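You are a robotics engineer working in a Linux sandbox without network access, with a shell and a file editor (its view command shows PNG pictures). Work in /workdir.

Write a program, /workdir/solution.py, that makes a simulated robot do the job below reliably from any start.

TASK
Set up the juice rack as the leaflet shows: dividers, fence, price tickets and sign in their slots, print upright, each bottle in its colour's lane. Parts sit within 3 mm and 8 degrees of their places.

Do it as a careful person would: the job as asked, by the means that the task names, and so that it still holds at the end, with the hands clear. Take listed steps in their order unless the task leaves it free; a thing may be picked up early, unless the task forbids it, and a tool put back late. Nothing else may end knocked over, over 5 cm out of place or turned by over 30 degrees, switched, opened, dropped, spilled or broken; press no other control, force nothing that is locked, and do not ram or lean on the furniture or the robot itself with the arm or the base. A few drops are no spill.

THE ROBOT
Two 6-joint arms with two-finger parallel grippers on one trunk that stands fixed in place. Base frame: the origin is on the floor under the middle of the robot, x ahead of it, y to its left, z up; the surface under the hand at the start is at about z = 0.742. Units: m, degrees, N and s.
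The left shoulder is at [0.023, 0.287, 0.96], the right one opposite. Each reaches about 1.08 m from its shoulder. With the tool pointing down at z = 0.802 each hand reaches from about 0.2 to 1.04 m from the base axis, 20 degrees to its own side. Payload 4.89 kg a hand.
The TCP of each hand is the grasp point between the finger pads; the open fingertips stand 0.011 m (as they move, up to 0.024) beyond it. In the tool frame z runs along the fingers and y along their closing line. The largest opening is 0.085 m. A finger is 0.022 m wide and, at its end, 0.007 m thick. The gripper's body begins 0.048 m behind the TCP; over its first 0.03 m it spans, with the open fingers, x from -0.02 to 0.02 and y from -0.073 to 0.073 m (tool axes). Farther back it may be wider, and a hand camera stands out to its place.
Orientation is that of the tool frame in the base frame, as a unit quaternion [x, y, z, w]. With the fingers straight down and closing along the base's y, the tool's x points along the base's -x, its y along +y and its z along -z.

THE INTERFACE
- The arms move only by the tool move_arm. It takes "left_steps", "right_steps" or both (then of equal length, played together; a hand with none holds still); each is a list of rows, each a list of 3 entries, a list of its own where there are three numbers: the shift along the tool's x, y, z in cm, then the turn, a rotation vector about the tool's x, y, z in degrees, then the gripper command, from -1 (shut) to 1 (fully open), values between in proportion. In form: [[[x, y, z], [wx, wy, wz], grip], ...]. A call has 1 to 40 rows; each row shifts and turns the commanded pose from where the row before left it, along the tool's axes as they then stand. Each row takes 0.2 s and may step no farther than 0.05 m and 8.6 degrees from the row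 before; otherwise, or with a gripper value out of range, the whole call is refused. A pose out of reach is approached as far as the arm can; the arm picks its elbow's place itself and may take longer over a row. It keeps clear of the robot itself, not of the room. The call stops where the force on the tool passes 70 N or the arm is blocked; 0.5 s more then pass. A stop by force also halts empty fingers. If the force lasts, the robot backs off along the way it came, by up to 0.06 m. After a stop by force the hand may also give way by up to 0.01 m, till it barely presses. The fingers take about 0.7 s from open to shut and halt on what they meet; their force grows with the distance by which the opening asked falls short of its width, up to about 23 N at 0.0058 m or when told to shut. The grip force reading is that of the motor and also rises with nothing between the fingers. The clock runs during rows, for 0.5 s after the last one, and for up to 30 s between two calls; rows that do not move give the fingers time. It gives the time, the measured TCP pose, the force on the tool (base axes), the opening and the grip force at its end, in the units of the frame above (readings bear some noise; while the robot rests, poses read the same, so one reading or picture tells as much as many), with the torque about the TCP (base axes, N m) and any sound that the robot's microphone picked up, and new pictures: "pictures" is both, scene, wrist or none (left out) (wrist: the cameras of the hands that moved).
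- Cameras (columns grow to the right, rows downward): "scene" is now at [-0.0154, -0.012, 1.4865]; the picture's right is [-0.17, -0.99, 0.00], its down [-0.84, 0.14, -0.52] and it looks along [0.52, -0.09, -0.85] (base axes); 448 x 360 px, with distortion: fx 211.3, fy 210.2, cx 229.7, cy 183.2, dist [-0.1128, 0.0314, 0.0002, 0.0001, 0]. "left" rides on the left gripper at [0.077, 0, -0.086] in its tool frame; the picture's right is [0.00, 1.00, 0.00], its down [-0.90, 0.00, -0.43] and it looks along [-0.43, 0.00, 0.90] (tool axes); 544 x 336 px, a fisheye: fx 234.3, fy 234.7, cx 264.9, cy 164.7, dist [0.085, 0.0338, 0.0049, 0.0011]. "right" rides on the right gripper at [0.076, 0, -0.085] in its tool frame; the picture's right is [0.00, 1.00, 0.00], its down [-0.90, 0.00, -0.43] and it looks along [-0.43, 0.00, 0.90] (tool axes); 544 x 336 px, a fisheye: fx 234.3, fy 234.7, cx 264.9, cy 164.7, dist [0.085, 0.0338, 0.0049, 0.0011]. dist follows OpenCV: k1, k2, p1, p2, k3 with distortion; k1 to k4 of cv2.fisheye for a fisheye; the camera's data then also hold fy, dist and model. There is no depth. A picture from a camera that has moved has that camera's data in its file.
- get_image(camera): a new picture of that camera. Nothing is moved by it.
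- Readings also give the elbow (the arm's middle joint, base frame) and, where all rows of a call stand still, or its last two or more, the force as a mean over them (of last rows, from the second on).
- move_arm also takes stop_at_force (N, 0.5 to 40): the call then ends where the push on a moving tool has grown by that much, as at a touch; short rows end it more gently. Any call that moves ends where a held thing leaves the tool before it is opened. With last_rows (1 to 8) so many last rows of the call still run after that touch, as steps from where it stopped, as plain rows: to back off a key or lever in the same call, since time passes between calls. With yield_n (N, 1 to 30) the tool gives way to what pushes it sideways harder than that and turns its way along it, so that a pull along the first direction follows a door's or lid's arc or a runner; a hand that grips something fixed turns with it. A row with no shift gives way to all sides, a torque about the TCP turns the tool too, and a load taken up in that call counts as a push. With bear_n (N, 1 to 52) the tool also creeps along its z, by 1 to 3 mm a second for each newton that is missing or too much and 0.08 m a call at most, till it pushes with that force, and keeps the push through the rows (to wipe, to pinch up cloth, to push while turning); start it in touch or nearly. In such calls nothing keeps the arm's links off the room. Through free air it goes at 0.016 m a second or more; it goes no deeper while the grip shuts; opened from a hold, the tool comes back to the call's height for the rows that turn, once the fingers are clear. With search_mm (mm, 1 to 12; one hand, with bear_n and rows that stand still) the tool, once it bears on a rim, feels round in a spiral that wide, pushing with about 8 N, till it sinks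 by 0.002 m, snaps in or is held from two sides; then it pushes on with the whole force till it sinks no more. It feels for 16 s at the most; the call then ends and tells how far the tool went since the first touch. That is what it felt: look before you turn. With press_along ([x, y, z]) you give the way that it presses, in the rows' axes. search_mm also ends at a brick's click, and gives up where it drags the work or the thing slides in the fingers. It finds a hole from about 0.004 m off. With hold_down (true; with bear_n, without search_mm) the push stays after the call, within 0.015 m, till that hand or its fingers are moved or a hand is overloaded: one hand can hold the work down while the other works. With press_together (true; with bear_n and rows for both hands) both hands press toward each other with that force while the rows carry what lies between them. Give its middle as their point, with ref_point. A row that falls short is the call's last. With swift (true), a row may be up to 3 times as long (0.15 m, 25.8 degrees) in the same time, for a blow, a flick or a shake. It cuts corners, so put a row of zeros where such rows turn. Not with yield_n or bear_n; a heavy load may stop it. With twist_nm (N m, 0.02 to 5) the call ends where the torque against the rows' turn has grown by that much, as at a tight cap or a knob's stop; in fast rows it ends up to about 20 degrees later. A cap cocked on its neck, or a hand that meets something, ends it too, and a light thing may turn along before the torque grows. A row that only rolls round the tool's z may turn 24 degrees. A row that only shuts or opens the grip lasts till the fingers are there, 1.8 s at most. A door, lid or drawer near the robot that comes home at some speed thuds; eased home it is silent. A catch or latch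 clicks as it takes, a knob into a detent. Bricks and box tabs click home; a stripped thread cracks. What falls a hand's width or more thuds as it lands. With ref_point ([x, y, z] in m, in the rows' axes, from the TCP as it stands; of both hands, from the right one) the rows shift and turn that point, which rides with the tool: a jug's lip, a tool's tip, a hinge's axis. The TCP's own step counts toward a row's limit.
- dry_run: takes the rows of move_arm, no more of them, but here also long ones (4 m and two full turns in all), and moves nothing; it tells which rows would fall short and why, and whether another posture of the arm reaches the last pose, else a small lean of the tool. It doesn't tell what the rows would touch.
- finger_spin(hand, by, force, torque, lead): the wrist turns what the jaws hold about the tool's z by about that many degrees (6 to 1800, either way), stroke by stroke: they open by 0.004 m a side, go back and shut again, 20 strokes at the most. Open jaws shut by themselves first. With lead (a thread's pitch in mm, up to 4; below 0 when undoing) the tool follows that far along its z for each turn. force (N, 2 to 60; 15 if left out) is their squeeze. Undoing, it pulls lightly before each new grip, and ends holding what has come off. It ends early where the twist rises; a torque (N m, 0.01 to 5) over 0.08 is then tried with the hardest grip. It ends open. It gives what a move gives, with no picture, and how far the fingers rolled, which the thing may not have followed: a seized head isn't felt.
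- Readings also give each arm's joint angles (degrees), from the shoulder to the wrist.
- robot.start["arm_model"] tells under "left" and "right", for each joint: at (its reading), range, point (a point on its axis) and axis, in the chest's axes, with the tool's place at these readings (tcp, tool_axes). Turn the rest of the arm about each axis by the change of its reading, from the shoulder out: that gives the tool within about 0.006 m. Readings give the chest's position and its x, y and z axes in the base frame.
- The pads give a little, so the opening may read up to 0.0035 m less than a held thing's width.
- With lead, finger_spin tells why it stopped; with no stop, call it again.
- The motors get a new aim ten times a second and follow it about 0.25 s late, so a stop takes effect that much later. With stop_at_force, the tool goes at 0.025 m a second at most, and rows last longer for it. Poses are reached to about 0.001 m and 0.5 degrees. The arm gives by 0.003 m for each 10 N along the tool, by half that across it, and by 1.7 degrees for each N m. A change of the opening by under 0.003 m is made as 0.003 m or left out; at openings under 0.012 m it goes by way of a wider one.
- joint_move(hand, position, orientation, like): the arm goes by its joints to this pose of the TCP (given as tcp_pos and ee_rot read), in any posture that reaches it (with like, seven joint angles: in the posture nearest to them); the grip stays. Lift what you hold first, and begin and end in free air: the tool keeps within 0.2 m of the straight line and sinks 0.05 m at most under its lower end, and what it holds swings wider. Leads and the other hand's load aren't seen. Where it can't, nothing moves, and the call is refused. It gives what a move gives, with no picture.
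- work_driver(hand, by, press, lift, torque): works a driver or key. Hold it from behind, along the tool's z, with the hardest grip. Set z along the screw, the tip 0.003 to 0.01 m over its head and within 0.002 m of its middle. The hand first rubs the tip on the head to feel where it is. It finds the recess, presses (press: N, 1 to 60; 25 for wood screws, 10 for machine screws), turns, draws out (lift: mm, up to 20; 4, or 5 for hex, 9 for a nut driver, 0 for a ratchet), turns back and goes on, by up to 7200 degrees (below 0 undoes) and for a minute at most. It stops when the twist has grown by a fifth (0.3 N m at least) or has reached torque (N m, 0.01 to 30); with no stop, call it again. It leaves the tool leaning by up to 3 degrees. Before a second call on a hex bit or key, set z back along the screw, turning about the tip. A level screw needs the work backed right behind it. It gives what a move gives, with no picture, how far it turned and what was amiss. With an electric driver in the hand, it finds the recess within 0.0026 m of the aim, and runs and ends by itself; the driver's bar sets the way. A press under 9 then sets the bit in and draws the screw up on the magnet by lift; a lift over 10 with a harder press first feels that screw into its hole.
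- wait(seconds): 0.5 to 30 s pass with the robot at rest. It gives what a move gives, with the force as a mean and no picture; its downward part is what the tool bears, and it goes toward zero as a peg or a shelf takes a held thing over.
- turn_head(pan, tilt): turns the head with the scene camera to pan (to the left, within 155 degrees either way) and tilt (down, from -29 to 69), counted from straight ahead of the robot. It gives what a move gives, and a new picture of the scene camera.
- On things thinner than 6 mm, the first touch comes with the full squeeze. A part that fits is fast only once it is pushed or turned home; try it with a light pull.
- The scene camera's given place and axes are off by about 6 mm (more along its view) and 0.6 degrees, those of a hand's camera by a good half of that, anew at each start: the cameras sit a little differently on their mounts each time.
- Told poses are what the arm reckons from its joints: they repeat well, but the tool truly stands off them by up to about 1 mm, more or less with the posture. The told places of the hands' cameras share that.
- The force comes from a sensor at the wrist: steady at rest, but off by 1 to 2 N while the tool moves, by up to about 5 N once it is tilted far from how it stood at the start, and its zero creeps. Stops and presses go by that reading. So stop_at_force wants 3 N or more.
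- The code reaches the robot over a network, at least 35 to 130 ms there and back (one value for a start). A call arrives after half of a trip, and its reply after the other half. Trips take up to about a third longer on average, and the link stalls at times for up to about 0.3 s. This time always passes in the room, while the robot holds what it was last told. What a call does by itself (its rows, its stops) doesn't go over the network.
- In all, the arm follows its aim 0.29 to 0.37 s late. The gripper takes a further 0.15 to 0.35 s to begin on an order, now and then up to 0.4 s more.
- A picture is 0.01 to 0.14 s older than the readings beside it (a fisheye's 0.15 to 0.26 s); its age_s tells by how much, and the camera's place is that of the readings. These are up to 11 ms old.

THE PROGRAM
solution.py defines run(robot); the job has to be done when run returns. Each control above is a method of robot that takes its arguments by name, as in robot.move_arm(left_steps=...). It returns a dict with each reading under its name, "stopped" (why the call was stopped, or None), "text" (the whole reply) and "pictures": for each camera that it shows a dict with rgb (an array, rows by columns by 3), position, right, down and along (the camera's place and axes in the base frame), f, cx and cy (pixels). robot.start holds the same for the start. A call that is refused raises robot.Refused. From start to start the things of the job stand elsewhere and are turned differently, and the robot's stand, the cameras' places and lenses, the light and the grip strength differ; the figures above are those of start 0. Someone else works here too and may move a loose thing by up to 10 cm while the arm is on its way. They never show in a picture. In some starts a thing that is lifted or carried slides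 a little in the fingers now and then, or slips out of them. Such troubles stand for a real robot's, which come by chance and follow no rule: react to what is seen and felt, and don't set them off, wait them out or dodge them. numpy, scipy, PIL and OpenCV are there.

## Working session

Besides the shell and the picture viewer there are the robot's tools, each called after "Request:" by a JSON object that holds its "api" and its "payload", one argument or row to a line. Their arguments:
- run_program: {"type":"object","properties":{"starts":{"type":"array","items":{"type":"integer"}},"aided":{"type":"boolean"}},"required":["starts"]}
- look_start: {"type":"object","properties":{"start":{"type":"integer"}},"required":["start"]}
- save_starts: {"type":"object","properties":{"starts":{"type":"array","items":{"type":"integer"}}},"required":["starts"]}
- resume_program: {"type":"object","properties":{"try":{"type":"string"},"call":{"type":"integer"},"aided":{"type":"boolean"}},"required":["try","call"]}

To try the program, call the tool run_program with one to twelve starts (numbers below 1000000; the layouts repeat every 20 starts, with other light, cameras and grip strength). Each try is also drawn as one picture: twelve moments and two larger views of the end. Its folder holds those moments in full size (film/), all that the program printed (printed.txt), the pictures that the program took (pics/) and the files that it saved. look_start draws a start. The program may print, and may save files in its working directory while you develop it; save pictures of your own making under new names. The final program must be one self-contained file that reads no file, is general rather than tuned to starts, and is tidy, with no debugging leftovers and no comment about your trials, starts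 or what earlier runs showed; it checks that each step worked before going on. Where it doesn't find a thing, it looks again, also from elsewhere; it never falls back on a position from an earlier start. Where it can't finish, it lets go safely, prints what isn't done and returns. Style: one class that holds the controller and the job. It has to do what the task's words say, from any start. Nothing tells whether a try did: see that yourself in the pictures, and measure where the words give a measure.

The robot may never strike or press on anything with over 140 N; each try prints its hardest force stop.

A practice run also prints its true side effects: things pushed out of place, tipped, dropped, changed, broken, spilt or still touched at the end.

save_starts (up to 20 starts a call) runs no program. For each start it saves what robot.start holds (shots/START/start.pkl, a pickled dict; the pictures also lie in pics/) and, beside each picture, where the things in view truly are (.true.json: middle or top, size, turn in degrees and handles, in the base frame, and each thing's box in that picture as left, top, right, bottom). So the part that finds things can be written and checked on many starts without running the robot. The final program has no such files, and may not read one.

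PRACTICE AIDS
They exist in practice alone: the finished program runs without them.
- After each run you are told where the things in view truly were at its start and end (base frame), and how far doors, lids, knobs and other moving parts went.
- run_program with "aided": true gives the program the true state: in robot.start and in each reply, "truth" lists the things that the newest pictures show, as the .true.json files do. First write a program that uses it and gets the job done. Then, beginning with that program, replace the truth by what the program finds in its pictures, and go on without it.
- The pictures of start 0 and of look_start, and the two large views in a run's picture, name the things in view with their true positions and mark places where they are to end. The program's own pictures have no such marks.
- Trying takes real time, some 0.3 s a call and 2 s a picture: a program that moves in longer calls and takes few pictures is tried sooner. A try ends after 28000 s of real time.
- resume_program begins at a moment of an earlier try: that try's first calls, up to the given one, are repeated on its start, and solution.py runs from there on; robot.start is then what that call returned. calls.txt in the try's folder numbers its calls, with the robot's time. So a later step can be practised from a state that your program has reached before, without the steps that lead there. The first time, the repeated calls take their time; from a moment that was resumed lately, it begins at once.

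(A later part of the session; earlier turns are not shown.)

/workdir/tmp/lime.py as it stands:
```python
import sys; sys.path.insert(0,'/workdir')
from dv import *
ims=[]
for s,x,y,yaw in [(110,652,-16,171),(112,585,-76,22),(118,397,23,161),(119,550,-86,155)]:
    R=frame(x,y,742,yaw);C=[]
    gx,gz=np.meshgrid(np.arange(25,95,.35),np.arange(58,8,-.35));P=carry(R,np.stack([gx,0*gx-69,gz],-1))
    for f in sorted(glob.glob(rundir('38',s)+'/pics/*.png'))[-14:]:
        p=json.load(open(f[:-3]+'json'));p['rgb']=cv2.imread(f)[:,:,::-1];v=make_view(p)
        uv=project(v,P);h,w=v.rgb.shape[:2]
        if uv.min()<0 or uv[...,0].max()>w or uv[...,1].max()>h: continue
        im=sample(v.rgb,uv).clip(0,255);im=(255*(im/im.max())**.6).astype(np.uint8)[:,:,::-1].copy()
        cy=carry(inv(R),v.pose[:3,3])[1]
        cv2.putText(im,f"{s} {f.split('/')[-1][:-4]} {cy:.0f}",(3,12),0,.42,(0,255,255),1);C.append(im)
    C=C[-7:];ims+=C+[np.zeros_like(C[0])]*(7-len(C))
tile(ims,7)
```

View /workdir/tmp/a.png

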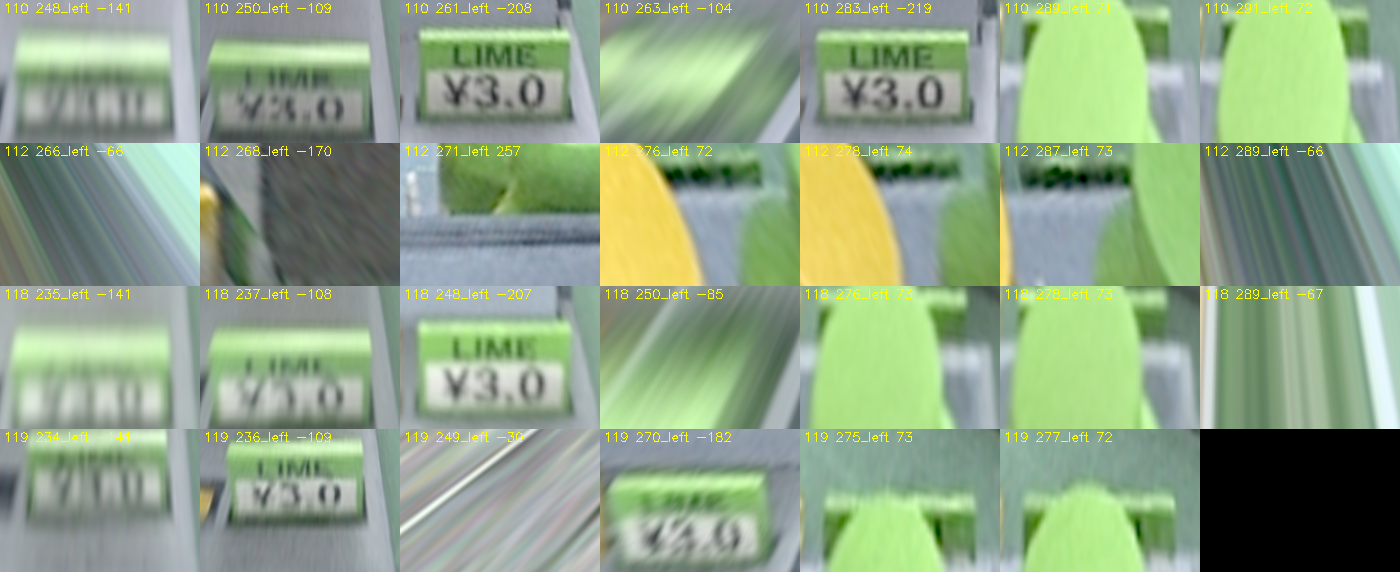

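```bash
cd /workdir && sed -e 's/\[(110.*\]:/[(112,585,-76,22)]:/' -e 's/\[-14:\]/[-18:]/' -e 's/C=C\[-7:\];ims+=.*/ims+=C/' tmp/lime.py > tmp/lime2.py && python tmp/lime2.py
```

```text
(no output)
```

View /workdir/tmp/a.png

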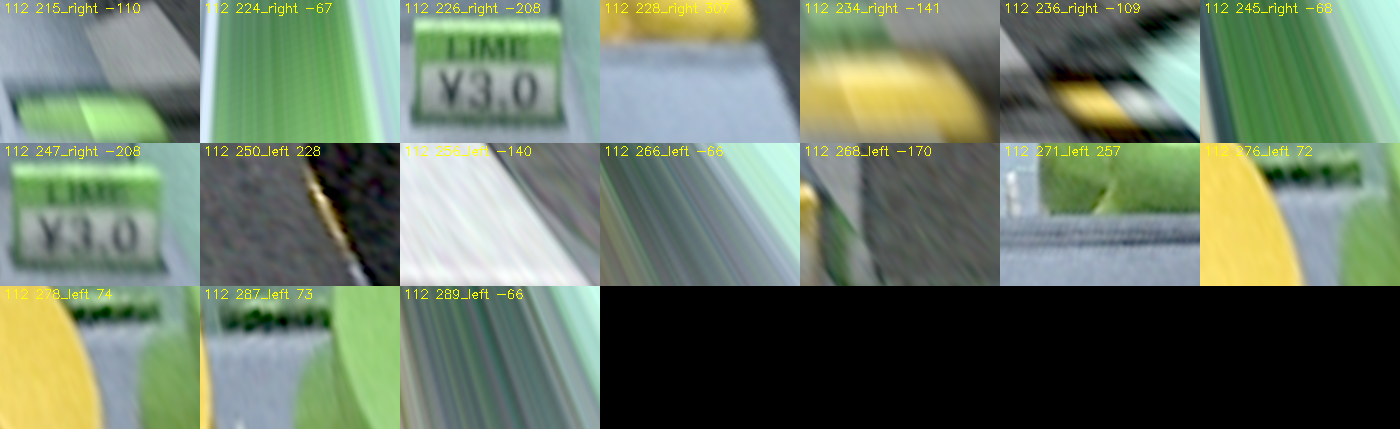

